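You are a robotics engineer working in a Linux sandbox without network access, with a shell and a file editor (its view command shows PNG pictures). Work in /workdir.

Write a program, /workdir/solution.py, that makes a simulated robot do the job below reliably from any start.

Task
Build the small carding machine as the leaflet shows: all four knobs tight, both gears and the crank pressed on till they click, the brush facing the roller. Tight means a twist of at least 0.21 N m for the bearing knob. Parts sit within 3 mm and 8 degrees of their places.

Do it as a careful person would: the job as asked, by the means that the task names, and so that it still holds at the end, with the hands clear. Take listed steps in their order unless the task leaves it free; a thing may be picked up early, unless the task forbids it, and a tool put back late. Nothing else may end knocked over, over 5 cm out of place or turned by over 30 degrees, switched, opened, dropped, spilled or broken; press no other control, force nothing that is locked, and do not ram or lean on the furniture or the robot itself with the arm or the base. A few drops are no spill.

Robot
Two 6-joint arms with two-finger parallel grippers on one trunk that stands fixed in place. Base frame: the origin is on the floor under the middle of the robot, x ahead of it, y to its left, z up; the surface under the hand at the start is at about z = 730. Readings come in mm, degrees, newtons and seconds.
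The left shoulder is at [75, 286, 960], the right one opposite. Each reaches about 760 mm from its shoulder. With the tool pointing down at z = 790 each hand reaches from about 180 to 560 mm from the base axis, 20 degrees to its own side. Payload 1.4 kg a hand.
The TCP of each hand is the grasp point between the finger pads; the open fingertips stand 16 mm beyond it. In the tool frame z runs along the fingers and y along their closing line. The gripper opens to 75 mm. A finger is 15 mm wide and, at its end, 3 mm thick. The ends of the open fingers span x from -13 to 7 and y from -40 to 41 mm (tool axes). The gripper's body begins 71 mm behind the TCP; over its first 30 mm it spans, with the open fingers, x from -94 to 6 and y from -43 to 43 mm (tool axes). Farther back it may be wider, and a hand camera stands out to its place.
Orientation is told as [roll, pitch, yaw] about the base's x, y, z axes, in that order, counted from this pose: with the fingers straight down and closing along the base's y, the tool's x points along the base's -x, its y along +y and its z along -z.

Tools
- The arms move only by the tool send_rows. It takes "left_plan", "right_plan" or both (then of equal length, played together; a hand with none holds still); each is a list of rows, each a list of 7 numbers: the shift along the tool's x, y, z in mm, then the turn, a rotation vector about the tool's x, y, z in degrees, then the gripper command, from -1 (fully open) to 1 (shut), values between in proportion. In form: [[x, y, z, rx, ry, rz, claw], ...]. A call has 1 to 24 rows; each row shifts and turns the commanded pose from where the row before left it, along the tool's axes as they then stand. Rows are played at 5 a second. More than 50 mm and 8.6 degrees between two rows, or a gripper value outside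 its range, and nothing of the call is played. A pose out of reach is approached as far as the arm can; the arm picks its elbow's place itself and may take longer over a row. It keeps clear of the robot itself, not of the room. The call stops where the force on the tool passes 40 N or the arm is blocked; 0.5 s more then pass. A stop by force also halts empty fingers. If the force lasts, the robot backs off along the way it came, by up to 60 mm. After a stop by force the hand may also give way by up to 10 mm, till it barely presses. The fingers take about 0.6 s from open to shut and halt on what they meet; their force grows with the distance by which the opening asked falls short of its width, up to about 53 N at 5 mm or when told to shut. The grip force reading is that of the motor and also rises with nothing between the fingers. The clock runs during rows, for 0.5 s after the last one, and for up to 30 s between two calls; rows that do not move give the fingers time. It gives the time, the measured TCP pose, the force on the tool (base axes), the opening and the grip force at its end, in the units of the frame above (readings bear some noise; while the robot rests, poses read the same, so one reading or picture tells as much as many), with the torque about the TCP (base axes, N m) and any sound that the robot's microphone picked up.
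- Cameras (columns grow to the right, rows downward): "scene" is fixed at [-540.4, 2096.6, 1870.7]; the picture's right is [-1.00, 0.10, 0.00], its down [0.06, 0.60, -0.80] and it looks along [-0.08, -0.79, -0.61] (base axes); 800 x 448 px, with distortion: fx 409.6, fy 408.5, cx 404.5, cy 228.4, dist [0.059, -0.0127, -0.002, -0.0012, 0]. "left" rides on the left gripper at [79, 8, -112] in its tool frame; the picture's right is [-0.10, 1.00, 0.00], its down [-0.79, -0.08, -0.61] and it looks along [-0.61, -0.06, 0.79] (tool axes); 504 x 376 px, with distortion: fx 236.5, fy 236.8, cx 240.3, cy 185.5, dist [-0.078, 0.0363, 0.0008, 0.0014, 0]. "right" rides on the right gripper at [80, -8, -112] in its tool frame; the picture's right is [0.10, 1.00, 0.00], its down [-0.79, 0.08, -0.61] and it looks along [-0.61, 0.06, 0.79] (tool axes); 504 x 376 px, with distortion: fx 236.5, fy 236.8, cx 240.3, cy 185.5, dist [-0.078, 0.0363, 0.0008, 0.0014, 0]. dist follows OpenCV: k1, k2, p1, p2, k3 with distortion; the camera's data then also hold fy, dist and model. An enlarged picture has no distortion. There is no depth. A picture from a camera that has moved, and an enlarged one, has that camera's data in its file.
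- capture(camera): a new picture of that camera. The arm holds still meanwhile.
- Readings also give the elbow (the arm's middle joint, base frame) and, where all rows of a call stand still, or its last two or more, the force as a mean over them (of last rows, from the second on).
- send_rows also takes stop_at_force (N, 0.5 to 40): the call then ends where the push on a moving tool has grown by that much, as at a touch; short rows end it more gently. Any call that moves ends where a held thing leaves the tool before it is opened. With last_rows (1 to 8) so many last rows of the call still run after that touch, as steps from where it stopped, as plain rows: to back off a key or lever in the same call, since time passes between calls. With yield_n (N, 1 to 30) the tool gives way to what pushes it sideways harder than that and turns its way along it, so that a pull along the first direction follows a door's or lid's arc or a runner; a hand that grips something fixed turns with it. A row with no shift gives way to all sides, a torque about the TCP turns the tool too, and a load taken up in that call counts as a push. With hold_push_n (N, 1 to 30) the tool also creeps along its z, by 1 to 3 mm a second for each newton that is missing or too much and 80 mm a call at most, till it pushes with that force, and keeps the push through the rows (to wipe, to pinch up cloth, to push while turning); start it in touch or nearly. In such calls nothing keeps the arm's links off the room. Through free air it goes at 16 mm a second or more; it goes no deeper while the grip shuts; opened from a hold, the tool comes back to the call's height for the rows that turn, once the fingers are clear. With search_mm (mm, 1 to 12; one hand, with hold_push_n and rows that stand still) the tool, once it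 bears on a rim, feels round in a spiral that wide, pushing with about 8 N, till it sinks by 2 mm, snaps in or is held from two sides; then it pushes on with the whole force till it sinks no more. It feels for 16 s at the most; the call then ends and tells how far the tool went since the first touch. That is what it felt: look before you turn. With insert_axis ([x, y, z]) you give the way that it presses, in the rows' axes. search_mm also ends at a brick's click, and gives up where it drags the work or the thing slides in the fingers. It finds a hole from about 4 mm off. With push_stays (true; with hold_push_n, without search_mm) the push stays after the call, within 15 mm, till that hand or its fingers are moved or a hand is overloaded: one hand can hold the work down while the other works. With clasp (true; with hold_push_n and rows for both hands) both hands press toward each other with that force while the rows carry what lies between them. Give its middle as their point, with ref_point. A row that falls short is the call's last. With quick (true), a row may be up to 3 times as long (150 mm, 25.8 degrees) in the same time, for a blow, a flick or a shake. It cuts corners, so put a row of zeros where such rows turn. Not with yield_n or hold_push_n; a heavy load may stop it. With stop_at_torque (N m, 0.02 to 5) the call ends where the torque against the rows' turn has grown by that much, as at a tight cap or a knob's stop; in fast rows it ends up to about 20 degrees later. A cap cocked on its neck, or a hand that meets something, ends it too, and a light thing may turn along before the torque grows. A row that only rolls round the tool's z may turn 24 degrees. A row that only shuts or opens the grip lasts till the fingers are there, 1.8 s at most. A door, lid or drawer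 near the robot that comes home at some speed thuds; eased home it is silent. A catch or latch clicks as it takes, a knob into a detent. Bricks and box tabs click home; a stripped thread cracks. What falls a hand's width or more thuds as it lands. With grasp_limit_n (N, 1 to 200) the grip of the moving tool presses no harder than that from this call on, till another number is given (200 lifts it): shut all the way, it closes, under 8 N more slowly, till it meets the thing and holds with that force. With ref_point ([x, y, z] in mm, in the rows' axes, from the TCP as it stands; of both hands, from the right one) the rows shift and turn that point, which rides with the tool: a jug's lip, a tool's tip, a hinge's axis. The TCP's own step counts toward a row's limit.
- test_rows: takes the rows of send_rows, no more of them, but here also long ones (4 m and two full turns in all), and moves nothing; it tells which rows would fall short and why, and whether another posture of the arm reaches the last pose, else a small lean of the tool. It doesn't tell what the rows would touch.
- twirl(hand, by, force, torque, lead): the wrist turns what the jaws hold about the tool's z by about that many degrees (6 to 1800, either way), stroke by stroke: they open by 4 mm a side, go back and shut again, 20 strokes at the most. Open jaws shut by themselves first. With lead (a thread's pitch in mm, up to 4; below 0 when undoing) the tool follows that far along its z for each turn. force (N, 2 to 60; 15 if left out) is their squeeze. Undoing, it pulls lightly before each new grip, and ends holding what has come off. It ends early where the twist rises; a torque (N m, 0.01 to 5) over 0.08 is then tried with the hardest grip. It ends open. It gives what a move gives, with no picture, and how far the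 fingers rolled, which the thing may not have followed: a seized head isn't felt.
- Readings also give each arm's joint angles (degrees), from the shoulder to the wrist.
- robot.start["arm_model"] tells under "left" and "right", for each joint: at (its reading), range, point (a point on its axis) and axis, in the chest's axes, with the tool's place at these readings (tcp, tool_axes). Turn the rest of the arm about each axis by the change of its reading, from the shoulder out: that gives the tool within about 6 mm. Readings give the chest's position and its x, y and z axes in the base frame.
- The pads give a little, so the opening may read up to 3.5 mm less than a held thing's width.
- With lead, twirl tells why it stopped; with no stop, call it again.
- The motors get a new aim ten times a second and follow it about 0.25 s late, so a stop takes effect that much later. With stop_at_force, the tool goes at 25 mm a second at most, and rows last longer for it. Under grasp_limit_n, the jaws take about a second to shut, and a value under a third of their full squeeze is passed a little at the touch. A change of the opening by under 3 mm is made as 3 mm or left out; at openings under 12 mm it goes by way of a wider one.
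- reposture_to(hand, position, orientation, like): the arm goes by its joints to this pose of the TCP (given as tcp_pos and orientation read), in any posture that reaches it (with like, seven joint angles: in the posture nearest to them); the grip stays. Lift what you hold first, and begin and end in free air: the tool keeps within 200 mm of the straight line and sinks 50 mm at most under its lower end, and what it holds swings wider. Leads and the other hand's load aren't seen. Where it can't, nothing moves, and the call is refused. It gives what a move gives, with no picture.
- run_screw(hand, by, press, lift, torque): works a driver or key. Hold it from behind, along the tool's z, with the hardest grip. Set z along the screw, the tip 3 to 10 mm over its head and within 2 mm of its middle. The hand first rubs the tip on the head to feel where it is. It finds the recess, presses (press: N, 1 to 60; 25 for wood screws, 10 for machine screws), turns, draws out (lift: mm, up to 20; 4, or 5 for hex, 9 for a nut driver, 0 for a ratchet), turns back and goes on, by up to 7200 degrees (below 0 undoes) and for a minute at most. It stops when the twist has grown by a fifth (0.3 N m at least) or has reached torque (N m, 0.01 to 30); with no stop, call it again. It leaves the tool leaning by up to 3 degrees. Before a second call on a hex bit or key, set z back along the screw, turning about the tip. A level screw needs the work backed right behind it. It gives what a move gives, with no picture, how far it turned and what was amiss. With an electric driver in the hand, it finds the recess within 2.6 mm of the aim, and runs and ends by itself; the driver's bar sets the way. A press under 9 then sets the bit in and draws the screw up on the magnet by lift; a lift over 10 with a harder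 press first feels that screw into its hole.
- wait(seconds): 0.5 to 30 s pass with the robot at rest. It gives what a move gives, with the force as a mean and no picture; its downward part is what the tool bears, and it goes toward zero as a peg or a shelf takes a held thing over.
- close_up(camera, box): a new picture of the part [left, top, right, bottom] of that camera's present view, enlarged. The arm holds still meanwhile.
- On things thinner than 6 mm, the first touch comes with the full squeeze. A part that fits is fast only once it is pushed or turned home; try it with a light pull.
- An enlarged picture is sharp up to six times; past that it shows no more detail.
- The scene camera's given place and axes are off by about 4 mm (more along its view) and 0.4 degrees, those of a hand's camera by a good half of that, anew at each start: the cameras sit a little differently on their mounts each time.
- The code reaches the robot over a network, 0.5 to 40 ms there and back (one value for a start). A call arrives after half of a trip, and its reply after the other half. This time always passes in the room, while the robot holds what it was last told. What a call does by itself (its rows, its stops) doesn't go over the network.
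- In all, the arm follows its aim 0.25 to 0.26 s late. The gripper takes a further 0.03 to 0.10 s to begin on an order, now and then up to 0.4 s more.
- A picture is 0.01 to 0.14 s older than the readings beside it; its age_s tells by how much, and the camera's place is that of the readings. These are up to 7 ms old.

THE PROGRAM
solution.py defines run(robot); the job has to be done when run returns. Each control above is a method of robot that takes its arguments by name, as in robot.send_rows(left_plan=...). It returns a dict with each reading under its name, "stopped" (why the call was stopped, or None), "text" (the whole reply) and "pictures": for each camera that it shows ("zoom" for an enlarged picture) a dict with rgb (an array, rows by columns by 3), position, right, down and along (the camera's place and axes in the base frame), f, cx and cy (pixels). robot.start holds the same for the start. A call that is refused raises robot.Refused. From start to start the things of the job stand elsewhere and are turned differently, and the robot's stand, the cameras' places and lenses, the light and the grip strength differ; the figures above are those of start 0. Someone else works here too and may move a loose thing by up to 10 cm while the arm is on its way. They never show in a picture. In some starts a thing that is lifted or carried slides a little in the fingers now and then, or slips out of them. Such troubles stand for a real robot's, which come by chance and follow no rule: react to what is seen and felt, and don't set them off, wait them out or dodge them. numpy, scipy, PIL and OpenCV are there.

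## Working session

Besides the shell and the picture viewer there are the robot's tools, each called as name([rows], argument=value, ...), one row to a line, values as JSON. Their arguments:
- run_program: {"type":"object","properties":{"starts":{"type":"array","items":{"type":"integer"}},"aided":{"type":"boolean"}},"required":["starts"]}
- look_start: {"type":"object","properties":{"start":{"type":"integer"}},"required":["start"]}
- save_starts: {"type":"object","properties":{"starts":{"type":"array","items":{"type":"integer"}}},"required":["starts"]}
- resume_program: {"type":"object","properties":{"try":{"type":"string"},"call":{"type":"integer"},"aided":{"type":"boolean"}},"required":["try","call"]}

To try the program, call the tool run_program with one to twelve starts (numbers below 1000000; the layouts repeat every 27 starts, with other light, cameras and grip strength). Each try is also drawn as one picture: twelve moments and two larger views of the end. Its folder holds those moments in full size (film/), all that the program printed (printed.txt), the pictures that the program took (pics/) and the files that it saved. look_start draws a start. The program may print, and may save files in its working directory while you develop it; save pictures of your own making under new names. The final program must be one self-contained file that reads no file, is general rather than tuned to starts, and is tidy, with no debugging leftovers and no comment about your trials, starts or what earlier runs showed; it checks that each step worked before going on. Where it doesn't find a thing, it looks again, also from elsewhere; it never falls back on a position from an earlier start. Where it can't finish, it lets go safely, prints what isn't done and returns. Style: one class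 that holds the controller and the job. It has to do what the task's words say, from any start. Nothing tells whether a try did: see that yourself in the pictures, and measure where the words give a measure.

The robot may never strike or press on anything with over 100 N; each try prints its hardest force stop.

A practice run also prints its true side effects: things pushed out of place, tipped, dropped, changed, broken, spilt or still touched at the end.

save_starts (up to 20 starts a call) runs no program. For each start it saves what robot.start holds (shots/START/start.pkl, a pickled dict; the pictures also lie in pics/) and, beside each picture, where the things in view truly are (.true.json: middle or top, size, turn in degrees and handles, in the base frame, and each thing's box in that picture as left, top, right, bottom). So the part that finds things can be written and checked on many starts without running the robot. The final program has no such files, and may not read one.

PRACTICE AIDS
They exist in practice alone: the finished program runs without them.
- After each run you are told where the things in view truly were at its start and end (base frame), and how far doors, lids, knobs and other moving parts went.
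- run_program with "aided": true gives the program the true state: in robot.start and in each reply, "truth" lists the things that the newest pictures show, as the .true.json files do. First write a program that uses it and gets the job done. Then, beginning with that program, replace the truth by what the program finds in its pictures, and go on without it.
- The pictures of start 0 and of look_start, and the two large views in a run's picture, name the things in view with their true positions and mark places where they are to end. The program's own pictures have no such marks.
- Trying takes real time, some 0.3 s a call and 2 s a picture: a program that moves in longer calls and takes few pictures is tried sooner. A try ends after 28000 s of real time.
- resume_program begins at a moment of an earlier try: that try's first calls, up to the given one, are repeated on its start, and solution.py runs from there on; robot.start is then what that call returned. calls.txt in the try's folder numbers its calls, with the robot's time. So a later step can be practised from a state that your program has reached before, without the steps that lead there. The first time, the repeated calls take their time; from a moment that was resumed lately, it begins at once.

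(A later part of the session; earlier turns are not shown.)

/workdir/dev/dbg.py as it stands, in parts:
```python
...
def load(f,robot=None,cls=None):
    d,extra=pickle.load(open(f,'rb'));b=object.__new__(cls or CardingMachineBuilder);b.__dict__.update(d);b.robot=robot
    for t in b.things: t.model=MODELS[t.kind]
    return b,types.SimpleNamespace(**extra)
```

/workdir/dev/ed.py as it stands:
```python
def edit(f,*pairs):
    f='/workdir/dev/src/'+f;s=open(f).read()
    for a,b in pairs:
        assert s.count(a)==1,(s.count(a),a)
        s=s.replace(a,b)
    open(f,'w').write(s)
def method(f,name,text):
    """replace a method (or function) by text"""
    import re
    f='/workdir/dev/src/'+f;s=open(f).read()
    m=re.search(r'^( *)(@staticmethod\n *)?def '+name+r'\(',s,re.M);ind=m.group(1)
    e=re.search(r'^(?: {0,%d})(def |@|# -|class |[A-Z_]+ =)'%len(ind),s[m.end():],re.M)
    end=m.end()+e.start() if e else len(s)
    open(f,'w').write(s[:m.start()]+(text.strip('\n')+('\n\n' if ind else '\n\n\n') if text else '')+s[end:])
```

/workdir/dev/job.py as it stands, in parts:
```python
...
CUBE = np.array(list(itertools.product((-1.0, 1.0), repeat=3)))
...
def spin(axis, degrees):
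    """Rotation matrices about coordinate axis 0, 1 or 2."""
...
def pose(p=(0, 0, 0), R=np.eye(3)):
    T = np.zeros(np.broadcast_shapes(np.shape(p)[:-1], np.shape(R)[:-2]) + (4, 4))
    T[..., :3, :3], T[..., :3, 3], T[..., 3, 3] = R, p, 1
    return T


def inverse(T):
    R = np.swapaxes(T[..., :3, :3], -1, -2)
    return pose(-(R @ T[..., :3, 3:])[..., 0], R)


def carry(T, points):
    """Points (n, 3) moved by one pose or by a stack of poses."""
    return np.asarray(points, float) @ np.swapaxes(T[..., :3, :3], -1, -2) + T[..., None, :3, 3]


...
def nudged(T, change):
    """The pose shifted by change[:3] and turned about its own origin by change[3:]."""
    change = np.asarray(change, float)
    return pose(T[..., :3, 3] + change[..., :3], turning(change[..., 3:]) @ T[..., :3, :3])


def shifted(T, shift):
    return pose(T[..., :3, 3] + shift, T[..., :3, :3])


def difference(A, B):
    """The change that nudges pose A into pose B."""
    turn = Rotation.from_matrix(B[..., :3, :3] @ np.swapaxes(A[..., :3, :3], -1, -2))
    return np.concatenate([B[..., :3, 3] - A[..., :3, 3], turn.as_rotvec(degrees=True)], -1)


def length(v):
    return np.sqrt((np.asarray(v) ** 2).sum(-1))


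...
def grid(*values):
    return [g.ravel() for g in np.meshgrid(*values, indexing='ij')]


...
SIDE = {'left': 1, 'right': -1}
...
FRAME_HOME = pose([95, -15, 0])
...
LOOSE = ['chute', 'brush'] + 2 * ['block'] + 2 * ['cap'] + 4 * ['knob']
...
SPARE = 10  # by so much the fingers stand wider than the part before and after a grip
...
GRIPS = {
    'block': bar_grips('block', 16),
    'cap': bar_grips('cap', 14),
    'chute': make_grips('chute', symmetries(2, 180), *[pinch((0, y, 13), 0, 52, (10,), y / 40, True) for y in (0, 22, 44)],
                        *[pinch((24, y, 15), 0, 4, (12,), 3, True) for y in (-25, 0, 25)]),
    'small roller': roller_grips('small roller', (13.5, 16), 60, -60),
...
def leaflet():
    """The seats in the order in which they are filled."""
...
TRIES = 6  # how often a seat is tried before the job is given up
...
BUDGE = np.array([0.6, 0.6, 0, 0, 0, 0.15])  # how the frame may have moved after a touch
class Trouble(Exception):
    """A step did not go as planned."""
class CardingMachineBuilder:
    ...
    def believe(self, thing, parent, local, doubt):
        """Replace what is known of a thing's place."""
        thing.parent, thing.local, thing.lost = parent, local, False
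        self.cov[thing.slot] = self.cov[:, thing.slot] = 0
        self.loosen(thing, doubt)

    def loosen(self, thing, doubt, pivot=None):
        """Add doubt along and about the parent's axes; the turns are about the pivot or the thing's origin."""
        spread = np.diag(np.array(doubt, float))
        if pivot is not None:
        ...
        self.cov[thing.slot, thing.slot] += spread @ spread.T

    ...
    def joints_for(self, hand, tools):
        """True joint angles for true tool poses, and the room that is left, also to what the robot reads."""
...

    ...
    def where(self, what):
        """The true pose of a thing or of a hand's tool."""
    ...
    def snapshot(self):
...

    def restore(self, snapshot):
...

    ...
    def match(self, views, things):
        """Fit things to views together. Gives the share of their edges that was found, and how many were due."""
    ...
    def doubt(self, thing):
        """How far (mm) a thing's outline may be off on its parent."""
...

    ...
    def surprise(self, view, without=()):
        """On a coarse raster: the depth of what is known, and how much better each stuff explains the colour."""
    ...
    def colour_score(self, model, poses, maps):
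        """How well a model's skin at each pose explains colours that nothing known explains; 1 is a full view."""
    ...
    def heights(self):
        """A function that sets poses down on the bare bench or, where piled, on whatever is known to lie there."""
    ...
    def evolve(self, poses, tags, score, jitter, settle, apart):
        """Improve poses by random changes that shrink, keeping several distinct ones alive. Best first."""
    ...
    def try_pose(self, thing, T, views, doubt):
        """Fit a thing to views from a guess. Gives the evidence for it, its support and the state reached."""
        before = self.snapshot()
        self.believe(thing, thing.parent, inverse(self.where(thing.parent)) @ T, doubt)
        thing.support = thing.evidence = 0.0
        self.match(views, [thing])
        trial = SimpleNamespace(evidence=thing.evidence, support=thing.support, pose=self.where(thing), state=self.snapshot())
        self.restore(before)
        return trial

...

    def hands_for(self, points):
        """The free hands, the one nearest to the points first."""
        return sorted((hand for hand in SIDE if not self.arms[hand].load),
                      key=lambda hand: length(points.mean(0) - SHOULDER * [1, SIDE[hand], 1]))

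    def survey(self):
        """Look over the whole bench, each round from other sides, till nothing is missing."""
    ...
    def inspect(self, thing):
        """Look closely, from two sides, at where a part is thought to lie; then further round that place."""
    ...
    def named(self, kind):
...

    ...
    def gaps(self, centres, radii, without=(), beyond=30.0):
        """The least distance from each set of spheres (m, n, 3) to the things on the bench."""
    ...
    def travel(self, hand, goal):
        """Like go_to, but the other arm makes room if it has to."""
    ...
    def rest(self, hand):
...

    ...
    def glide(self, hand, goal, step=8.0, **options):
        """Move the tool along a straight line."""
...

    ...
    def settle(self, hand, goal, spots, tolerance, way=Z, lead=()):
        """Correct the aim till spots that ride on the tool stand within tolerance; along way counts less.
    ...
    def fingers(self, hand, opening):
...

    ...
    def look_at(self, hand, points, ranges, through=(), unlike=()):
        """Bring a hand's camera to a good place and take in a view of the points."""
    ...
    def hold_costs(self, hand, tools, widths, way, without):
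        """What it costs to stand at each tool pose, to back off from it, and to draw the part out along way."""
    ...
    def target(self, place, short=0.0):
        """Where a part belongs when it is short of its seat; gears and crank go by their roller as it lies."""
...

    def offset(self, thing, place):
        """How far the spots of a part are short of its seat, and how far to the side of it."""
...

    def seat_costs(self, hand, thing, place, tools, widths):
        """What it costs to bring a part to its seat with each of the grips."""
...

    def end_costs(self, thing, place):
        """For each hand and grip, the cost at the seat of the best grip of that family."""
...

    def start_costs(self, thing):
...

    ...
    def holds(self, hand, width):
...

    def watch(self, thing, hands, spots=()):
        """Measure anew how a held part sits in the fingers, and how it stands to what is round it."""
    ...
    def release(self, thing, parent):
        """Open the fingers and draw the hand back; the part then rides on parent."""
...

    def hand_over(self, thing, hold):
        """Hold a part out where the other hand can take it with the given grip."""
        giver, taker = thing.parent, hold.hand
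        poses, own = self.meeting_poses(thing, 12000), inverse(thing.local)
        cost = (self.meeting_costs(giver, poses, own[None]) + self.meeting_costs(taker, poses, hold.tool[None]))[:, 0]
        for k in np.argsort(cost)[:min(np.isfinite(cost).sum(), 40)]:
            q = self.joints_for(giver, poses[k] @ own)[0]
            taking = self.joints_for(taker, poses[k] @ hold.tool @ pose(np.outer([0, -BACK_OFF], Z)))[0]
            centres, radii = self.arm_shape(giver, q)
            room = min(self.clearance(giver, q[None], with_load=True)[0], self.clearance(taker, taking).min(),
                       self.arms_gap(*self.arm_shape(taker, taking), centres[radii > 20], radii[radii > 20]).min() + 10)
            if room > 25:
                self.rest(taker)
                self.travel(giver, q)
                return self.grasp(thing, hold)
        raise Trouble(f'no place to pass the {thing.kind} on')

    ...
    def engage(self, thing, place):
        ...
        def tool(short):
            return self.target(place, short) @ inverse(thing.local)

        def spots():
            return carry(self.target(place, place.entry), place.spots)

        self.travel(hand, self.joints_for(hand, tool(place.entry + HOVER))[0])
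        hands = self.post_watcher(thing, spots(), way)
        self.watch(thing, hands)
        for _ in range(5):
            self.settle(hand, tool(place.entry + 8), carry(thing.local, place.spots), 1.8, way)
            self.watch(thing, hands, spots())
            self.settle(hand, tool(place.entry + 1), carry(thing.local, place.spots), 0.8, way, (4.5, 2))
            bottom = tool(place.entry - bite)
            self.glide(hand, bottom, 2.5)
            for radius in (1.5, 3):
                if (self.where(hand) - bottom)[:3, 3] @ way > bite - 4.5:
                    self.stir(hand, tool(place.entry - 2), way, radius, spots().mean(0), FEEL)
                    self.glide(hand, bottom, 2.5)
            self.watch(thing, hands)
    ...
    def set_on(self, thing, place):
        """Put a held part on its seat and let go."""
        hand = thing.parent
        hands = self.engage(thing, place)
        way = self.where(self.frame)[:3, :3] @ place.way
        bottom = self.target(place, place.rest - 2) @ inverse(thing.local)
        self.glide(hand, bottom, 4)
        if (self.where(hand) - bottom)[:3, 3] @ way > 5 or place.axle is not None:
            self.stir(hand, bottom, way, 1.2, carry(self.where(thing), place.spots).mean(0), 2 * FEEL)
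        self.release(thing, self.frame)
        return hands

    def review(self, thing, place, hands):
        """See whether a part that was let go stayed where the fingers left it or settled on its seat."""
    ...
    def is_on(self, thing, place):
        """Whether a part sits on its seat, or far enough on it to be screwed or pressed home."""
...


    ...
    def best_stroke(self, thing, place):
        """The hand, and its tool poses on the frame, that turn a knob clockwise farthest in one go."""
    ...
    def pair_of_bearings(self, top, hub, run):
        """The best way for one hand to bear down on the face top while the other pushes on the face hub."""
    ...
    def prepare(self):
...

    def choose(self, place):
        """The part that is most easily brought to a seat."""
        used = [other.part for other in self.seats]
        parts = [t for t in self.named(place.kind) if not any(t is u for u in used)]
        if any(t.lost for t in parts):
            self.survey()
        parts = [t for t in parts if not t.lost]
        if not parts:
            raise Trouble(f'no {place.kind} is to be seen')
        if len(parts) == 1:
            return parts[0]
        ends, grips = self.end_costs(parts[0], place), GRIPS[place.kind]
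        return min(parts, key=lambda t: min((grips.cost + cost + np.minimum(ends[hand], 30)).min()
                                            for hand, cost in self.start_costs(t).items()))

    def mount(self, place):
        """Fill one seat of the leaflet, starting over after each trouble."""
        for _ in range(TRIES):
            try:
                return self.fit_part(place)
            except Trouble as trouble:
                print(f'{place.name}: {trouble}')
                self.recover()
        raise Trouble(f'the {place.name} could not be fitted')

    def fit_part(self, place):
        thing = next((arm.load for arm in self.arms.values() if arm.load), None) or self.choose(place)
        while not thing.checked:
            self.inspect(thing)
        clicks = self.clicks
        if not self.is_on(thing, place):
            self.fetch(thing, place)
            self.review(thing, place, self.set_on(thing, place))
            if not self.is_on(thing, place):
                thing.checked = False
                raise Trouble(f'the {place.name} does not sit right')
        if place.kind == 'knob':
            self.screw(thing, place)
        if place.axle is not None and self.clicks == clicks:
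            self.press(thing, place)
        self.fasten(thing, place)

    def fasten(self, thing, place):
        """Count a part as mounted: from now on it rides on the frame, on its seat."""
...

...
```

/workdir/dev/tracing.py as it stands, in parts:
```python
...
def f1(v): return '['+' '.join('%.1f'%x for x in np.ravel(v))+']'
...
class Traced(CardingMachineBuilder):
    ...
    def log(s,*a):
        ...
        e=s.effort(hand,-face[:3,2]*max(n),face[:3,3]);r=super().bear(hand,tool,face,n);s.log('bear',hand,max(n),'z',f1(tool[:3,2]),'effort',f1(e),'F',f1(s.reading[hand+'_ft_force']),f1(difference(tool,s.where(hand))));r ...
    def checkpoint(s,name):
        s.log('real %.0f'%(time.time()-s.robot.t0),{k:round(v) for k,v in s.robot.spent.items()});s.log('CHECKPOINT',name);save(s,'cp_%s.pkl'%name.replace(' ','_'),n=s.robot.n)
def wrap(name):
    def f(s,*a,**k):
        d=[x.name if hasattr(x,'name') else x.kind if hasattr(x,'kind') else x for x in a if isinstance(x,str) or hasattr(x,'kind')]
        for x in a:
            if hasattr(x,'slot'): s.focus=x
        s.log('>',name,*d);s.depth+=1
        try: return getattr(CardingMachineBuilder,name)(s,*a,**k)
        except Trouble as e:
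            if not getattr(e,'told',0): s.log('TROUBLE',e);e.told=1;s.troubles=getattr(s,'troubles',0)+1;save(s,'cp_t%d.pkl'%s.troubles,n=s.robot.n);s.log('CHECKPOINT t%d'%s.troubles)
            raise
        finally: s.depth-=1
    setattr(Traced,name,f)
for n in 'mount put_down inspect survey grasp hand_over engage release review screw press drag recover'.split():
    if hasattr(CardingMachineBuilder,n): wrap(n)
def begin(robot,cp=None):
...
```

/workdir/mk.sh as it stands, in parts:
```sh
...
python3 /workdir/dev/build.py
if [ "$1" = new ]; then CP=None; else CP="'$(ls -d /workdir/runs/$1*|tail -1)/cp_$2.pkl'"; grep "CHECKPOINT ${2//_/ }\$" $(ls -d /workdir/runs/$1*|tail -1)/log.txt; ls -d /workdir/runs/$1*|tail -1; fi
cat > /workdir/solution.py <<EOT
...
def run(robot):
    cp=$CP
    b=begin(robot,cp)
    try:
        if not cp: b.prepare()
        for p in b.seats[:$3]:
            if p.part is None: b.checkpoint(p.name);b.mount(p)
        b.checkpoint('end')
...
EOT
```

View /workdir/pics/sheet.png

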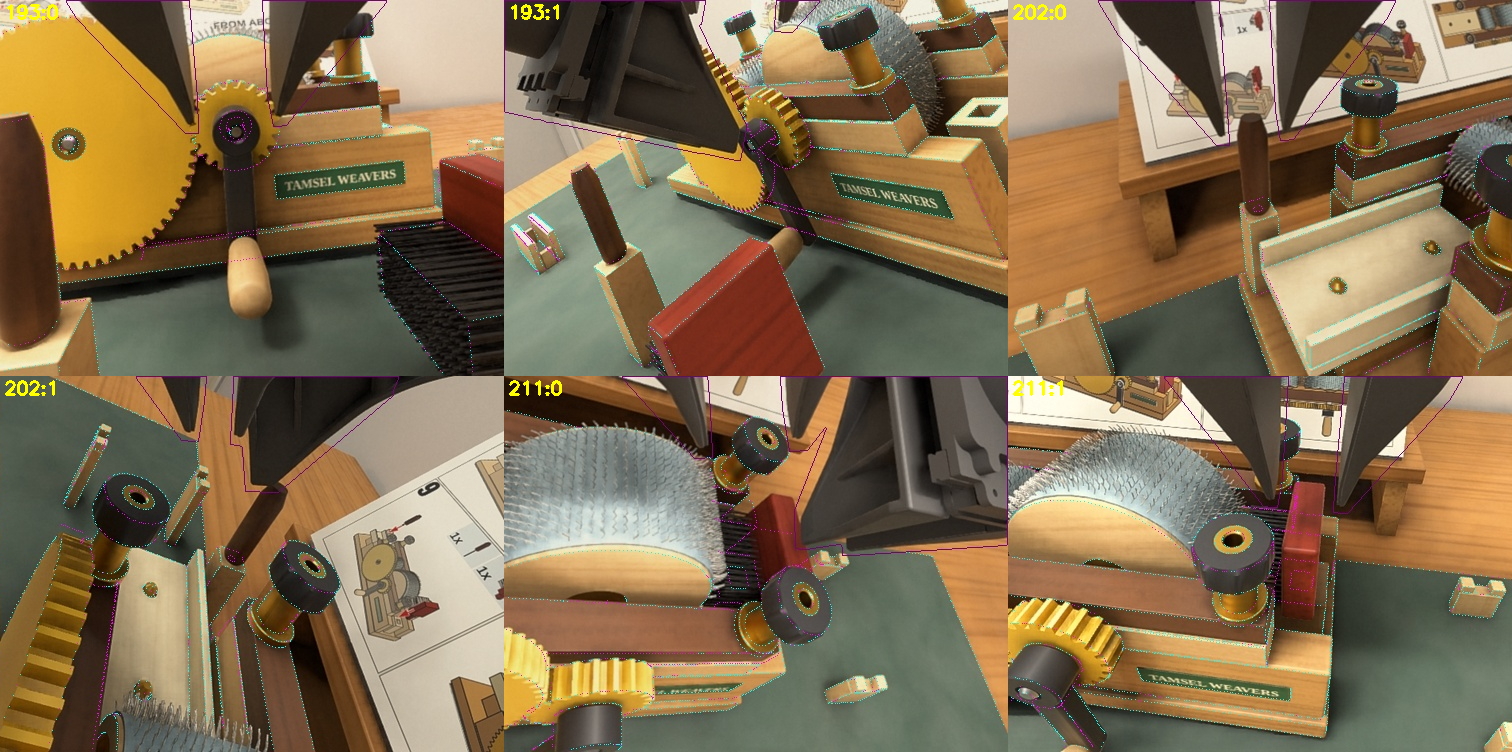

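```bash
cd /workdir
cat dev/t5.py; cat dev/truth.py | head -40; ls dev/st | head -40; python3 dev/truth.py 2>/dev/null | cut -c1-200 | head -30
```

```text
from dbg import *
from truth import offset
def do(s,move=None):
    b,x=load(f'/workdir/dev/st/found{s}.pkl');b.seats=leaflet();out=f'{s} {offset(s)[:2]}';t0=time.time()
    for a in b.arms.values(): a.sag=np.zeros(6);a.width=0
    if move: b.frame.local=nudged(b.frame.local,[move[0],move[1],0,0,0,move[2]])
    used=[]
    for p in b.seats:
        parts=[t for t in b.named(p.kind) if not t.lost and not any(t is u for u in used)]
        if not parts: out+=f' | {p.name} none';continue
        ends=b.end_costs(parts[0],p);st=[b.start_costs(t) for t in parts];g=GRIPS[p.kind]
        k=int(np.argmin([min(min((g.cost+a[h]+ends[h]).min(),(g.cost+a[h]).min()+30) for h in SIDE) for a in st]));t=parts[k]
        nm=''.join(w[0] for w in p.name.split()) if ' ' in p.name else p.name
        try:
            r=b.plan(t,st[k],ends);out+=f' {nm}:'+''.join(h.hand[0].upper() for h in r)+'%.0f'%r[0].cost
        except Trouble: out+=f' {nm}:!!'+('s' if all(np.isinf(v).all() for v in st[k].values()) else '')+('e' if all(np.isinf(v).all() for v in ends.values()) else '')
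        used.append(t);b.believe(t,b.frame,p.poses[len(p.poses)//2],[.1]*6)
    print(out,'%.0fs'%(time.time()-t0),flush=True)
if __name__=='__main__':
    for s in eval(sys.argv[1]): do(s,eval(sys.argv[2]) if len(sys.argv)>2 else None)
import json,pickle,numpy as np
def things(s):
    seen={}
    for c in ['scene','left','right']:
        for t in json.load(open(f'/workdir/shots/{s}/pics/000_{c}.true.json'))['things']:
            seen[(t['name'],tuple(t['centre']))]=t
    return [seen[k] for k in sorted(seen)]
def offset(s):
    p=[t for t in things(s) if t['name']=='batt pick'][0]['centre'];return np.array([p[0]-485,p[1]+25,0])
if __name__=='__main__':
  for s in range(29):
    o=offset(s);T=things(s)
    f=lambda n:' '.join('(%d %d %d|%d %d)'%(t['centre'][0]-o[0],t['centre'][1]-o[1],t['centre'][2],t['yaw'],t['tilt']) for t in T if t['name']==n)
    print(s,'%d,%d'%tuple(o[:2]),'B',f('bearing block'),'C',f('bearing cap'),'ch',f('feed chute'),'br',f('packer brush'),'K',f('bearing knob').replace('|',' ').replace(' 0)',')'))
found0.pkl
found1.pkl
found10.pkl
found11.pkl
found12.pkl
found14.pkl
found15.pkl
found16.pkl
found17.pkl
found18.pkl
found19.pkl
found2.pkl
found20.pkl
found21.pkl
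found22.pkl
found23.pkl
found25.pkl
found26.pkl
found3.pkl
found4.pkl
found5.pkl
found6.pkl
found7.pkl
found8.pkl
found9.pkl
0 0,0 B (606 329 747|-8 0) (620 430 739|0 90) C (502 -372 746|3 0) (505 -477 744|173 18) ch (385 249 749|-92 0) br (459 21 766|46 140) K (360 92 746 125) (364 -141 746 175) (512 207 755 -162)
1 -150,150 B (534 409 747|-2 0) (545 328 747|0 0) C (545 -436 746|0 0) (545 -388 746|0 0) ch (511 29 749|0 0) br (482 -104 756|37 53) K (401 242 755 120) (402 173 755 139) (545 95 755 -97)
2 0,0 B (458 424 739|-3 90) (545 328 747|0 0) C (476 -496 739|-4 90) (633 -417 746|1 0) ch (499 89 749|73 0) br (441 -130 768|-137 128) K (367 150 746 -74) (386 38 755 87) (419 225 755 32)
3 -150,50 B (521 436 738|0 0) (666 342 747|7 0) C (545 -388 746|0 0) (555 -478 744|-170 14) ch (485 75 749|-90 0) br (512 -83 758|78 90) K (377 57 755 -114) (410 226 755 -180) (546 3 755 8)
4 -150,0 B (460 319 747|-2 0) (480 387 747|-178 0) C (545 -388 746|0 0) (576 -481 745|22 8) ch (505 60 749|16 0) br (537 -256 766|-118 140) K (365 193 746 -34) (400 2 755 28) (549 -14 755 -101)
5 -50,100 B (395 310 747|93 0) (512 409 747|-125 0) C (545 -388 746|0 0) (609 -423 746|179 0) ch (485 75 749|-90 0) br (541 -60 758|6 90) K (404 -10 755 149) (412 103 755 -139) (546 -198 755 155)
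6 -100,150 B (486 403 747|7 0) (545 328 747|0 0) C (479 -465 746|-100 0) (669 -387 746|175 0) ch (485 75 749|-90 0) br (534 -126 763|48 90) K (389 279 755 4) (428 17 755 -178) (435 206 755 46)
7 -150,50 B (533 421 744|175 18) (545 328 747|0 0) C (492 -362 746|171 0) (545 -436 746|0 0) ch (413 222 749|-86 0) br (549 -76 758|174 71) K (472 -123 755 -32) (530 -179 755 -19) (538 71 755 13)
8 0,0 B (545 328 747|0 0) (625 401 747|-160 0) C (545 -436 746|0 0) (545 -388 746|0 0) ch (485 75 749|-90 0) br (543 -115 758|14 90) K (379 171 755 145) (428 244 755 -142) (513 273 755 83)
9 -150,50 B (544 417 746|22 9) (545 328 747|0 0) C (545 -388 746|0 0) (609 -429 746|-175 0) ch (485 75 749|-90 0) br (517 -189 756|16 53) K (383 132 755 117) (392 184 755 -116) (520 -75 755 -81)
10 -150,0 B (545 328 747|0 0) (613 397 747|-167 0) C (545 -388 746|0 0) (551 -478 745|-166 12) ch (444 83 749|-137 0) br (540 -102 758|-2 90) K (365 200 746 84) (415 191 755 81) (550 -154 755 178)
11 -150,0 B (545 328 747|0 0) (545 376 747|0 0) C (545 -388 746|0 0) (568 -428 746|-4 0) ch (485 75 749|-90 0) br (486 -145 773|89 16) K (367 115 746 -77) (415 251 755 -97) (514 188 755 150)
12 -100,150 B (545 328 747|0 0) (545 376 747|0 0) C (545 -388 746|0 0) (589 -487 744|-28 6) ch (403 62 749|-44 0) br (489 -84 763|140 90) K (380 277 755 -65) (433 290 755 15) (549 127 755 -39)
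13 -50,100 B (545 328 747|0 0) (545 376 747|0 0) C (584 -362 746|5 0) (594 -447 746|1 0) ch (485 75 749|-90 0) br (499 -94 763|126 90) K (429 196 755 -139) (524 -263 755 177) (548 -193 755 91)
14 -100,150 B (545 328 747|0 0) (599 420 746|158 8) C (471 -442 746|-3 0) (654 -371 746|-3 0) ch (452 92 749|149 0) br (537 -167 766|88 140) K (405 274 755 24) (462 -84 755 104) (553 -114 755 5)
15 -100,0 B (545 328 747|0 0) (545 376 747|0 0) C (545 -388 746|0 0) (580 -490 739|2 90) ch (485 75 749|-90 0) br (437 -40 756|178 53) K (376 243 755 -128) (404 150 755 -156) (545 -169 755 157)
16 -150,0 B (521 424 744|-171 13) (545 328 747|0 0) C (545 -436 746|0 0) (545 -388 746|0 0) ch (485 75 749|-90 0) br (536 -120 758|70 90) K (364 180 746 -106) (397 274 755 -115) (560 -70 752 -17 90)
17 -100,150 B (545 376 747|0 0) (634 433 739|176 90) C (539 -360 746|-5 0) (594 -484 739|0 90) ch (514 70 749|-52 0) br (521 -193 756|-53 53) K (406 30 755 42) (473 -83 755 88) (549 -43 755 -148)
18 50,150 B (497 385 747|179 0) (545 328 747|0 0) C (501 -483 744|12 11) (545 -388 746|0 0) ch (477 103 749|17 0) br (436 -73 758|-31 90) K (363 68 746 19) (398 222 755 -30) (512 -105 752 61 90)
19 -50,200 B (545 328 747|0 0) (636 371 747|2 0) C (545 -388 746|0 0) (627 -450 746|170 0) ch (485 75 749|-90 0) br (486 -97 756|86 53) K (433 258 755 -79) (524 -226 755 45) (525 -20 755 -10)
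20 0,50 B (545 328 747|0 0) (614 408 747|13 0) C (545 -388 746|0 0) (622 -489 739|180 90) ch (485 75 749|-90 0) br (526 -182 766|-84 140) K (366 117 746 103) (412 199 755 38) (547 30 755 72)
21 -100,150 B (545 328 747|0 0) (577 369 747|-178 0) C (545 -436 746|0 0) (545 -388 746|0 0) ch (501 109 749|-1 0) br (478 -127 777|-18 0) K (363 -193 746 178) (393 237 755 -11) (534 -220 755 -58)
22 -150,50 B (524 424 744|171 13) (545 328 747|0 0) C (545 -436 746|0 0) (545 -388 746|0 0) ch (464 95 749|-2 0) br (485 -143 777|-90 0) K (360 -179 746 163) (414 196 755 -121) (503 -73 755 92)
23 -150,0 B (545 328 747|0 0) (584 420 746|-159 9) C (485 -447 746|170 0) (545 -388 746|0 0) ch (485 75 749|-90 0) br (508 -194 767|-20 81) K (359 202 746 -54) (420 220 755 -74) (533 -229 755 157)
24 -50,50 B (545 328 747|0 0) (545 376 747|0 0) C (545 -436 746|0 0) (616 -363 746|-174 0) ch (485 75 749|-90 0) br (535 -105 756|-121 53) K (387 180 755 -22) (399 87 755 -2) (540 -63 755 40)
25 -150,100 B (465 405 747|177 0) (545 328 747|0 0) C (545 -436 746|0 0) (545 -388 746|0 0) ch (402 -45 749|13 0) br (485 -143 777|-90 0) K (536 26 755 -133) (542 -103 755 -4) (548 -203 755 107)
26 -150,150 B (543 428 738|-3 0) (628 329 747|1 0) C (465 -474 746|86 4) (629 -473 745|-168 15) ch (505 58 749|-10 0) br (538 -65 766|20 140) K (366 23 746 31) (377 -48 755 96) (549 -122 755 -43)
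27 0,0 B (606 329 747|-7 0) (620 430 739|0 90) C (502 -372 746|3 0) (505 -477 744|173 18) ch (385 249 749|-92 0) br (459 21 766|46 140) K (360 92 746 125) (364 -141 746 175) (512 207 755 -162)
28 -150,150 B (534 409 747|-2 0) (545 328 747|0 0) C (545 -436 746|0 0) (545 -388 746|0 0) ch (511 29 749|0 0) br (482 -104 756|37 53) K (401 242 755 120) (402 173 755 139) (545 95 755 -97)
```

```bash
cd /workdir; python3 - <<'E'
import sys,re,glob;sys.path.insert(0,'/workdir/dev')
from ed import *
method('e_vision.py','absorb','''
    def with_riders(self, thing):
        """A thing, and the parts that are mounted on it."""
        return [thing] + [place.part for place in self.seats if place.part and place.part.parent is thing]

    def absorb(self, views):
        """Update all beliefs by new views: first on what is well known, then thing by thing."""
        present = [t for t in self.things if not t.lost]
        for thing in present:
            thing.support = thing.mass = 0.0
        vague = [self.with_riders(t) for t in present
                 if isinstance(t.parent, str) or t.parent is not None and self.doubt(t) > 3]
        firm = [t for t in present if not any(t is other for group in vague for other in group)]
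        for group in [firm] + vague:
            before = self.snapshot()
            support, mass = self.match(views, group)
            if support < 0.45 or mass < 5:
                self.restore(before)
''')
edit('f_finding.py',("        self.match(views, [thing])\n","        self.match(views, self.with_riders(thing))\n"),
("    def hands_for(self, points):","""    def find_frame(self):
        \"\"\"Look at the frame with both cameras and fit it anew, since it may have been moved.\"\"\"
        frame, views = self.frame, []
        points = carry(self.where(frame), frame.model.centre + (frame.model.extent + [40, 0, 0]) * CUBE * [1, 1, 0.5])
        last, slide = self.where(frame), np.array([1, 1, 0, 0, 0, 0.35])
        for hand in 2 * self.hands_for(points):
            if len(views) < 2:
                self.believe(frame, self.bench, frame.local, 4 * slide)
                with contextlib.suppress(Trouble):
                    views.append(self.look_at(hand, points, (300, 380, 460), self.with_riders(frame), [v.sight for v in views]))
        if not views:
            raise Trouble('there is no place to see the frame from')
        maps = [self.surprise(view, without=self.with_riders(frame)) for view in views]
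        poses, _ = self.evolve(nudged(last, 40 * slide * self.random.normal(size=(600, 6))), np.zeros(600),
                               lambda T: self.colour_score(frame.model, T, maps), 10 * slide, lambda T, _: T,
                               np.array([15] * 3 + [6] * 3))
        trials = [self.try_pose(frame, T, views, 4 * slide + 0.03) for T in [last, self.where(frame), *poses[:4]]]
        self.restore(max(trials, key=lambda trial: trial.evidence).state)
        self.loosen(frame, BUDGE)
        frame.checked = True

    def hands_for(self, points):"""))
edit('i_handling.py',("    def hand_over(self","""    def put_down(self, thing, keep_off=()):
        \"\"\"Lay a held part on a free spot of the bench, as little turned as may be and clear of some points.\"\"\"
        hand, model, count = thing.parent, thing.model, 1500
        bench, set_down = self.where(self.bench), self.heights()
        sides = Rotation.create_group('O').as_matrix()
        sides = sides[np.argsort(-(sides[:, 2] @ self.where(thing)[2, :3]))[:8]]
        R = spin(2, self.random.uniform(0, 360, count)) @ sides[self.random.integers(len(sides), size=count)]
        places = self.random.uniform([-160, -430, 0], [160, 430, 0], (count, 3))
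        poses = set_down(model, bench @ pose(places, R) @ pose(-model.centre), np.zeros(count, int))
        around = carry(poses, model.centre + (model.extent + 18) * np.stack(grid(*[np.linspace(-1, 1, 7)] * 3), 1))
        around[..., 2] = np.maximum(around[..., 2], bench[2, 3] + 6)
        free = self.gaps(around, 0.0, [thing], 8) > 4
        free &= (np.abs(carry(inverse(bench), around[:, ::6].reshape(-1, 3))[:, :2]) < [175, 450]).reshape(count, -1).all(1)
        if len(keep_off):
            free &= cdist(carry(poses, [model.centre])[:, 0, :2], keep_off[:, :2]).min(1) > length(model.extent[:2]) + 20
        poses = poses[free]
        tools = poses @ inverse(thing.local)
        costs = self.hold_costs(hand, tools, np.full(len(tools), self.arms[hand].width), 40 * Z, [thing])
        costs += 3 * (1 - poses[:, 2, 2]) + length(tools[:, :3, 3] - self.where(hand)[:3, 3]) / 150
        if not np.isfinite(costs).any():
            raise Trouble(f'there is no free spot for the {thing.kind}')
        goal = poses[costs.argmin()]
        self.travel(hand, self.joints_for(hand, shifted(goal, 25 * Z) @ inverse(thing.local))[0])
        self.watch(thing, [hand])
        self.settle(hand, shifted(goal, 6 * Z) @ inverse(thing.local), [10 * Z], 2.5)
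        self.glide(hand, shifted(goal, -2 * Z) @ inverse(thing.local), 3)
        self.release(thing, self.bench)
        thing.checked = False

    def hand_over(self"""),
("""        self.watch(thing, hands)
        for _ in range(5):""","""        self.watch(thing, hands)
        if self.frame.support < 0.42 and not self.frame.checked:
            raise Trouble('the frame is not where it was')
        for _ in range(5):"""),
("""        self.release(thing, self.frame)
""","""        self.release(thing, self.frame)
        self.loosen(self.frame, BUDGE / 2)
        self.frame.checked = False
"""))
method('j_job.py','choose','''
    def choose(self, place):
        """The part that is in a hand or on the seat already, or else the one that is most easily brought there."""
        parts = [t for t in self.named(place.kind) if not any(t is other.part for other in self.seats)]
        if any(t.lost for t in parts):
            self.survey()
        parts = [t for t in parts if not t.lost]
        if not parts:
            raise Trouble(f'no {place.kind} is to be seen')
        for thing in parts:
            if len(parts) == 1 or isinstance(thing.parent, str) or length(self.offset(thing, place)).max() < 70:
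                return thing
        ends, grips = self.end_costs(parts[0], place), GRIPS[place.kind]
        return min(parts, key=lambda t: min((grips.cost + cost + np.minimum(ends[hand], 30)).min()
                                            for hand, cost in self.start_costs(t).items()))
''')
edit('j_job.py',("next((arm.load for arm in self.arms.values() if arm.load), None) or self.choose(place)","self.choose(place)"),
("""        for _ in range(TRIES):
            try:
                return self.fit_part(place)
            except Trouble as trouble:
                print(f'{place.name}: {trouble}')
                self.recover()
""","""        for attempt in range(TRIES):
            try:
                if attempt:
                    self.recover(attempt % 3 == 0)
                return self.fit_part(place)
            except Trouble as trouble:
                print(f'{place.name}: {trouble}')
"""))
method('j_job.py','recover','''
    def write_off(self, hand):
        """Take a part that has left the fingers to lie below where it was last held."""
        arm = self.arms[hand]
        thing, T = arm.load, self.where(arm.load)
        arm.load, thing.lost = None, True
        below = self.heights()(thing.model, T[None], np.ones(1, int))[0]
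        self.believe(thing, self.bench, inverse(self.where(self.bench)) @ below, np.ones(6))
        thing.checked = False
        self.fingers(hand, arm.width + SPARE)

    def recover(self, afresh):
        """Get the hands clear and the frame's place right after a trouble; afresh, a held part is laid down too."""
        for hand, arm in self.arms.items():
            if arm.load and not self.holds(hand, arm.width):
                self.write_off(hand)
            with contextlib.suppress(Trouble):
                self.rest(hand)
        self.find_frame()
        for arm in self.arms.values():
            if arm.load and afresh:
                self.put_down(arm.load)

    def check(self):
        """Look the machine over. Seats whose part merely rests there, and is not seen there, count as empty again."""
        for place in self.seats:
            if place.kind in ('chute', 'pick', 'brush'):
                thing, place.part = place.part, None
                self.inspect(thing)
                if self.is_on(thing, place):
                    self.fasten(thing, place)

    def clear_away(self):
        """Lay down whatever is still held and take both hands back."""
        for hand, arm in self.arms.items():
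            for _ in range(3):
                with contextlib.suppress(Trouble):
                    if arm.load and not self.holds(hand, arm.width):
                        self.write_off(hand)
                    if arm.load:
                        self.put_down(arm.load)
                    self.rest(hand)

    def build(self):
        """Work through the leaflet, and tell what came of it."""
        try:
            self.prepare()
            for _ in range(2):
                for place in self.seats:
                    if place.part is None:
                        self.mount(place)
                self.check()
                if all(place.part for place in self.seats):
                    break
        except Trouble as trouble:
            print(f'Stopped: {trouble}.')
        self.clear_away()
        missing = [place.name for place in self.seats if place.part is None]
        print('Not done: ' + ', '.join(missing) if missing else 'The carding machine is built.')


def run(robot):
    CardingMachineBuilder(robot).build()
''')
s=open('dev/tracing.py').read()
s=s.replace("for n in 'mount put_down","for n in 'find_frame check clear_away move_frame mount put_down")
s=s.replace("    def checkpoint(","""    def fit_part(s,place):
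        s.checkpoint(place.name if not hasattr(place,'tried') else place.name+' again');place.tried=1;return super().fit_part(place)
    def checkpoint(""")
s=s.replace("""        try: return getattr(CardingMachineBuilder,name)(s,*a,**k)
""","""        try:
            r=getattr(CardingMachineBuilder,name)(s,*a,**k)
            if name=='find_frame': s.log('frame at',f1(difference(FRAME_HOME,s.frame.local)))
            return r
""")
open('dev/tracing.py','w').write(s)
s=open('mk.sh').read().replace("b.checkpoint(p.name);b.mount(p)","b.mount(p)")
open('mk.sh','w').write(s)
E
cat > full.sh <<'E'
#!/bin/bash
# whole job, traced; with RUN CP it goes on from a checkpoint
python3 /workdir/dev/build.py
if [ -z "$1" ]; then CP=None; else CP="'$(ls -d /workdir/runs/$1*|tail -1)/cp_$2.pkl'"; grep "CHECKPOINT ${2//_/ }\$" $(ls -d /workdir/runs/$1*|tail -1)/log.txt|tail -1; ls -d /workdir/runs/$1*|tail -1; fi
cat > /workdir/solution.py <<EOT
import sys;sys.path.insert(0,'/workdir/dev')
from tracing import *
def run(robot):
    cp=$CP
    b=begin(robot,cp)
    if cp: b.prepare=lambda:None
    try: b.build()
    except Exception as e: b.log(''.join(traceback.format_exc().splitlines(True)[-9:]));print('CRASH',repr(e))
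    b.checkpoint('last')
EOT
E
chmod +x full.sh; ./full.sh; python3 -c "
import sys;sys.path.insert(0,'dev');import tracing"; tail -5 dev/job.py
```

```text
def run(robot):
    CardingMachineBuilder(robot).build()
```

```bash
cd /workdir; python3 - <<'E'
import sys,re,glob;sys.path.insert(0,'/workdir/dev')
from ed import *
edit('f_finding.py',("        frame.checked = True\n","        frame.checked = True\n        return views\n"),("since it may have been moved.","since it may have been moved. Gives the views."))
method('j_job.py','check','''
    def check(self):
        """Look the machine over. A seat whose part only rests on it, and has gone, counts as empty again."""
        self.match(self.find_frame(), self.with_riders(self.frame))
        for place in self.seats:
            thing = place.part
            if place.kind in ('chute', 'pick', 'brush') and thing.mass > 10 and thing.support < 0.4:
                place.part = None
                self.inspect(thing)
                if self.is_on(thing, place):
                    self.fasten(thing, place)
''')
E
./full.sh
cat > dev/t10.py <<'E'
from dbg import *
from truth import offset
def f1(v): return ' '.join('%4.1f'%x if np.isfinite(x) else '   -' for x in v)
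def do(s,phase,moves):
    b,x=load(f'/workdir/dev/st/found{s}.pkl');b.seats=leaflet()
    for a in b.arms.values(): a.sag=np.zeros(6);a.width=0
    for t in b.things:
        if t.kind in LOOSE: t.lost=True
    home=b.frame.local;res={m:[] for m in moves};names=[]
    for k,p in enumerate(b.seats):
        t=[t for t in b.named(p.kind) if not any(t is u.part for u in b.seats)][0]
        if k in phase:
            names.append(p.name)
            for m in moves:
                b.frame.local=nudged(home,[m[0],m[1],0,0,0,m[2]]);g=GRIPS[p.kind]
                if p.kind=='knob':
                    try: c=b.best_stroke(t,p)[2]/10
                    except Trouble: c=np.inf
                else: c=min((g.cost+b.seat_costs(h,t,p,g.tool,g.width)).min() for h in SIDE)
                res[m].append(c)
        b.believe(t,b.frame,p.home,[.1]*6);p.part=t
        if p.axle is not None and k in phase:
            names.append('press')
            knob=b.seats[13 if k==15 else 14]
            for m in moves:
                b.frame.local=nudged(home,[m[0],m[1],0,0,0,m[2]])
                try: d,u=b.pair_of_bearings(b.where(knob.part)@pose(33*Z),b.target(p,0)@pose(-p.spots[0],spin(1,-90)),0);c=d.cost+u.cost
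                except Trouble: c=np.inf
                res[m].append(c)
    print(s,offset(s)[:2],names)
    for m in moves: print('%4d %4d %4d |'%m,f1(res[m]),flush=True)
A=[0,1,2,3,4,5,6,7,8,11,12];B=[15,16,17,18,19]
for s in (0,5,19,18,20,12):
    do(s,A,[(0,0,0)]+[(x,y,w) for x in (-30,-45,-60,-75) for y in (0,25) for w in (-15,0,15,30)])
    do(s,B,[(0,0,0)]+[(x,y,w) for x in (-20,-40) for y in (0,) for w in (-20,-10,0,10,20)])
E
cd dev; nohup nice python3 t10.py > /tmp/t10.txt 2>&1 &
sleep 20; cat /tmp/t10.txt
```

```text
0 [0. 0.] ['feed chute', 'far block', 'near block', 'large roller', 'small roller', 'far cap', 'near cap', 'far left washer', 'far right washer', 'far left knob', 'far right knob']
   0    0    0 |    -    -    -  7.1  9.6    -  8.4  4.6  4.7 10.5  7.5
 -30    0  -15 |    -  7.4  2.1  1.6  9.1    -    -  5.7  2.0  9.0 12.0
 -30    0    0 | 10.9    -  4.2  7.0  9.4    -  6.3  3.6  4.4 10.5  9.0
 -30    0   15 |  3.0    -  2.1  2.2  1.8 11.4 10.8  1.8    - 10.5  9.0
 -30    0   30 |  3.8  4.9  1.8  1.6  1.5 10.8 10.5  1.5    - 10.5  6.0
 -30   25  -15 |    -  7.3  2.2  1.6  9.1    -    -  5.5  2.0  9.0  9.0
 -30   25    0 |  5.6    -  3.4  7.0  6.8    -  5.3  4.0  4.1 10.5  9.0
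 -30   25   15 |  2.9    -  1.9  2.0  1.7 12.4 10.7  1.8    - 10.5  6.0
 -30   25   30 |  3.7  4.6  1.7  1.5  1.4 11.0  6.8  1.4    - 10.5  4.5
 -45    0  -15 |    -  5.2  1.8  1.5  9.1    -    -  5.8  1.9  9.0 12.0
 -45    0    0 |  4.6    -  2.8  6.9  3.3    -  6.6  3.2  4.1  9.0  9.0
 -45    0   15 |  2.7  9.9  1.9  1.8  1.6 11.2 10.7  1.7  7.0 10.5  9.0
 -45    0   30 |  2.4  4.5  1.7  1.5  1.4 10.9  6.7  1.4    - 12.0  6.0
 -45   25  -15 |    -  5.2  1.9  1.5  9.1    -    -  5.6  1.9  9.0 10.5
 -45   25    0 |  4.7    -  2.5  4.1  3.0    -  5.4  3.2  4.1  9.0  9.0
 -45   25   15 |  2.6  8.0  1.7  1.7  1.6 11.5  6.7  1.7  7.4 10.5  9.0
 -45   25   30 |  3.7  3.9  1.6  1.4  1.3 10.8  5.4  1.3    - 10.5  6.0
 -60    0  -15 |    -  4.6  1.7  1.3  9.0    -    -  5.0  1.7  7.5 12.0
 -60    0    0 |  4.2    -  2.3  2.9  2.3    -  7.1  2.4  3.8 10.5 10.5
 -60    0   15 |  4.1  6.0  1.9  1.6  1.6 11.0  6.4  1.6  5.8 10.5  9.0
 -60    0   30 |  2.3  3.3  1.9  1.4  1.3 10.7  7.5  1.3    - 13.5  7.5
 -60   25  -15 |    -  4.6  1.7  1.4  9.1    -    -  4.9  1.7  9.0 12.0
 -60   25    0 |  4.1    -  2.0  2.5  2.2    -  5.5  2.4  3.9 10.5  9.0
 -60   25   15 |  2.5  5.3  1.6  1.5  1.5 11.1  5.3  1.6  5.9 10.5  7.5
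 -60   25   30 |  2.3  2.6  1.7  1.3  1.3 11.2  4.9  1.3    - 13.5  7.5
 -75    0  -15 |    -  3.2  1.6  1.2  8.1    -    -  4.4  1.6  7.5 12.0
 -75    0    0 |  3.5    -  2.0  2.1  2.0  9.6  7.7  2.1  3.2 10.5 12.0
 -75    0   15 |  4.0  4.9  3.5  1.5  1.4 10.9  5.2  1.5  5.3 12.0  9.0
 -75    0   30 |  2.3  2.4  1.7  1.3  1.4 10.6  5.5  1.3    - 13.5  7.5
 -75   25  -15 |    -  3.5  3.1  1.2  8.5    -    -  4.4  1.6 10.5 12.0
 -75   25    0 |  3.3    -  1.8  1.9  2.0  9.5  5.8  2.1  3.3 10.5 10.5
 -75   25   15 |  3.9  4.6  2.0  1.4  1.4 10.9  4.8  1.5  5.4 10.5  9.0
 -75   25   30 |  2.3  2.2  2.8  1.2  1.2  8.3  4.6  1.2    - 13.5  6.0
```

run_program(starts=[25,12])

```text
start 25: the program ran to its end; ended at 1810 s after 1346 calls; force stops 0; side effects: none; picture: runs/047_start25/film.png
truly, at the start (base frame, mm): feed chute middle [252.0, 55.0, 749.0], turned 13.0 degrees; bearing block middle [395.0, 428.0, 747.0], turned 0.0 degrees; bearing cap middle [395.0, -288.0, 746.0], turned 0.0 degrees; brass washer middle [260.0, -20.0, 749.0], turned -90.0 degrees; brass washer middle [260.0, -70.0, 749.0], turned -90.0 degrees; bearing block middle [315.0, 505.0, 747.0], turned 177.0 degrees; bearing cap middle [395.0, -336.0, 746.0], turned 0.0 degrees; brass washer middle [260.0, -120.0, 749.0], turned -90.0 degrees; brass washer middle [260.0, -170.0, 749.0], turned -90.0 degrees; large carding roller middle [467.0, 328.0, 798.0], turned -90.0 degrees; small carding roller middle [474.0, -192.0, 768.0], turned -90.0 degrees; packer brush middle [335.0, -43.0, 777.0], turned -90.0 degrees; batt pick middle [335.0, 75.0, 793.0], turned -90.0 degrees; bearing knob middle [386.0, 126.0, 755.0], turned -133.0 degrees; bearing knob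 middle [398.0, -103.0, 755.0], turned 107.0 degrees; bearing knob middle [392.0, -3.0, 755.0], turned -4.0 degrees
truly, at the end (base frame, mm): feed chute middle [486.0, 177.0, 797.0], turned -90.0 degrees; bearing block middle [445.0, 56.0, 813.0], turned -90.0 degrees; bearing cap middle [445.0, 56.0, 828.0], turned 90.0 degrees; brass washer middle [526.0, 162.0, 837.0], turned -91.0 degrees; brass washer middle [445.0, 163.0, 837.0], turned 109.0 degrees; bearing block middle [526.0, 56.0, 813.0], turned -90.0 degrees; bearing cap middle [526.0, 55.0, 828.0], turned 90.0 degrees; brass washer middle [525.0, -52.0, 837.0], turned -112.0 degrees; brass washer middle [444.0, -52.0, 837.0], turned -111.0 degrees; large carding roller middle [473.0, 15.0, 821.0], turned -91.0 degrees; small carding roller middle [480.0, 96.0, 821.0], turned -90.0 degrees; packer brush middle [485.0, -64.0, 813.0], turned -89.0 degrees; batt pick middle [527.0, 227.0, 815.0], turned -45.0 degrees; bearing knob middle [526.0, 163.0, 855.0], turned -149.0 degrees; bearing knob middle [446.0, 163.0, 855.0], turned 90.0 degrees; bearing knob middle [525.0, -53.0, 855.0], turned 103.0 degrees
The carding machine is built.

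start 12: the program ran to its end; ended at 2359 s after 1665 calls; force stops 0; side effects: none; picture: runs/047_start12/film.png
truly, at the start (base frame, mm): feed chute middle [303.0, 212.0, 749.0], turned -44.0 degrees; bearing block middle [445.0, 478.0, 747.0], turned 0.0 degrees; bearing cap middle [445.0, -238.0, 746.0], turned 0.0 degrees; brass washer middle [310.0, 30.0, 749.0], turned -90.0 degrees; brass washer middle [310.0, -20.0, 749.0], turned -90.0 degrees; bearing block middle [445.0, 526.0, 747.0], turned 0.0 degrees; bearing cap middle [489.0, -337.0, 744.0], turned -28.0 degrees; brass washer middle [310.0, -70.0, 749.0], turned -90.0 degrees; brass washer middle [310.0, -120.0, 749.0], turned -90.0 degrees; large carding roller middle [517.0, 377.0, 798.0], turned -90.0 degrees; small carding roller middle [524.0, -143.0, 768.0], turned -90.0 degrees; packer brush middle [389.0, 66.0, 763.0], turned 140.0 degrees; batt pick middle [385.0, 125.0, 793.0], turned -90.0 degrees; bearing knob middle [280.0, 427.0, 755.0], turned -65.0 degrees; bearing knob middle [333.0, 440.0, 755.0], turned 15.0 degrees; bearing knob middle [449.0, 277.0, 755.0], turned -39.0 degrees
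truly, at the end (base frame, mm): feed chute middle [537.0, 231.0, 797.0], turned 90.0 degrees; bearing block middle [578.0, 109.0, 813.0], turned -90.0 degrees; bearing cap middle [498.0, 108.0, 828.0], turned 90.0 degrees; brass washer middle [579.0, 1.0, 837.0], turned -90.0 degrees; brass washer middle [577.0, 216.0, 837.0], turned -30.0 degrees; bearing block middle [498.0, 108.0, 813.0], turned -90.0 degrees; bearing cap middle [578.0, 109.0, 828.0], turned 90.0 degrees; brass washer middle [498.0, 216.0, 837.0], turned 131.0 degrees; brass washer middle [499.0, 0.0, 837.0], turned -77.0 degrees; large carding roller middle [525.0, 68.0, 821.0], turned 91.0 degrees; small carding roller middle [532.0, 149.0, 821.0], turned -90.0 degrees; packer brush middle [391.0, 68.0, 763.0], turned 140.0 degrees; batt pick middle [387.0, 127.0, 793.0], turned -90.0 degrees; bearing knob middle [323.0, 81.0, 755.0], turned -115.0 degrees; bearing knob middle [578.0, 0.0, 861.0], turned 94.0 degrees; bearing knob middle [577.0, 216.0, 855.0], turned -101.0 degrees
far block: the block is not seen in the fingers
small roller: the small roller is not seen in the fingers
small roller: the small roller is not seen in the fingers
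small roller: the small roller is not seen in the fingers
far left washer: the washer is not where it was
far right knob: the far right knob is not seen on its stud
far right knob: the knob is not to be seen
far right knob: the knob does not go in
far right knob: the knob does not go in
far right knob: the knob does not go in
far right knob: the knob does not go in
Stopped: the far right knob could not be fitted.
Not done: far right knob, near left knob, near right knob, large gear, small gear, crank, pick, brush
```

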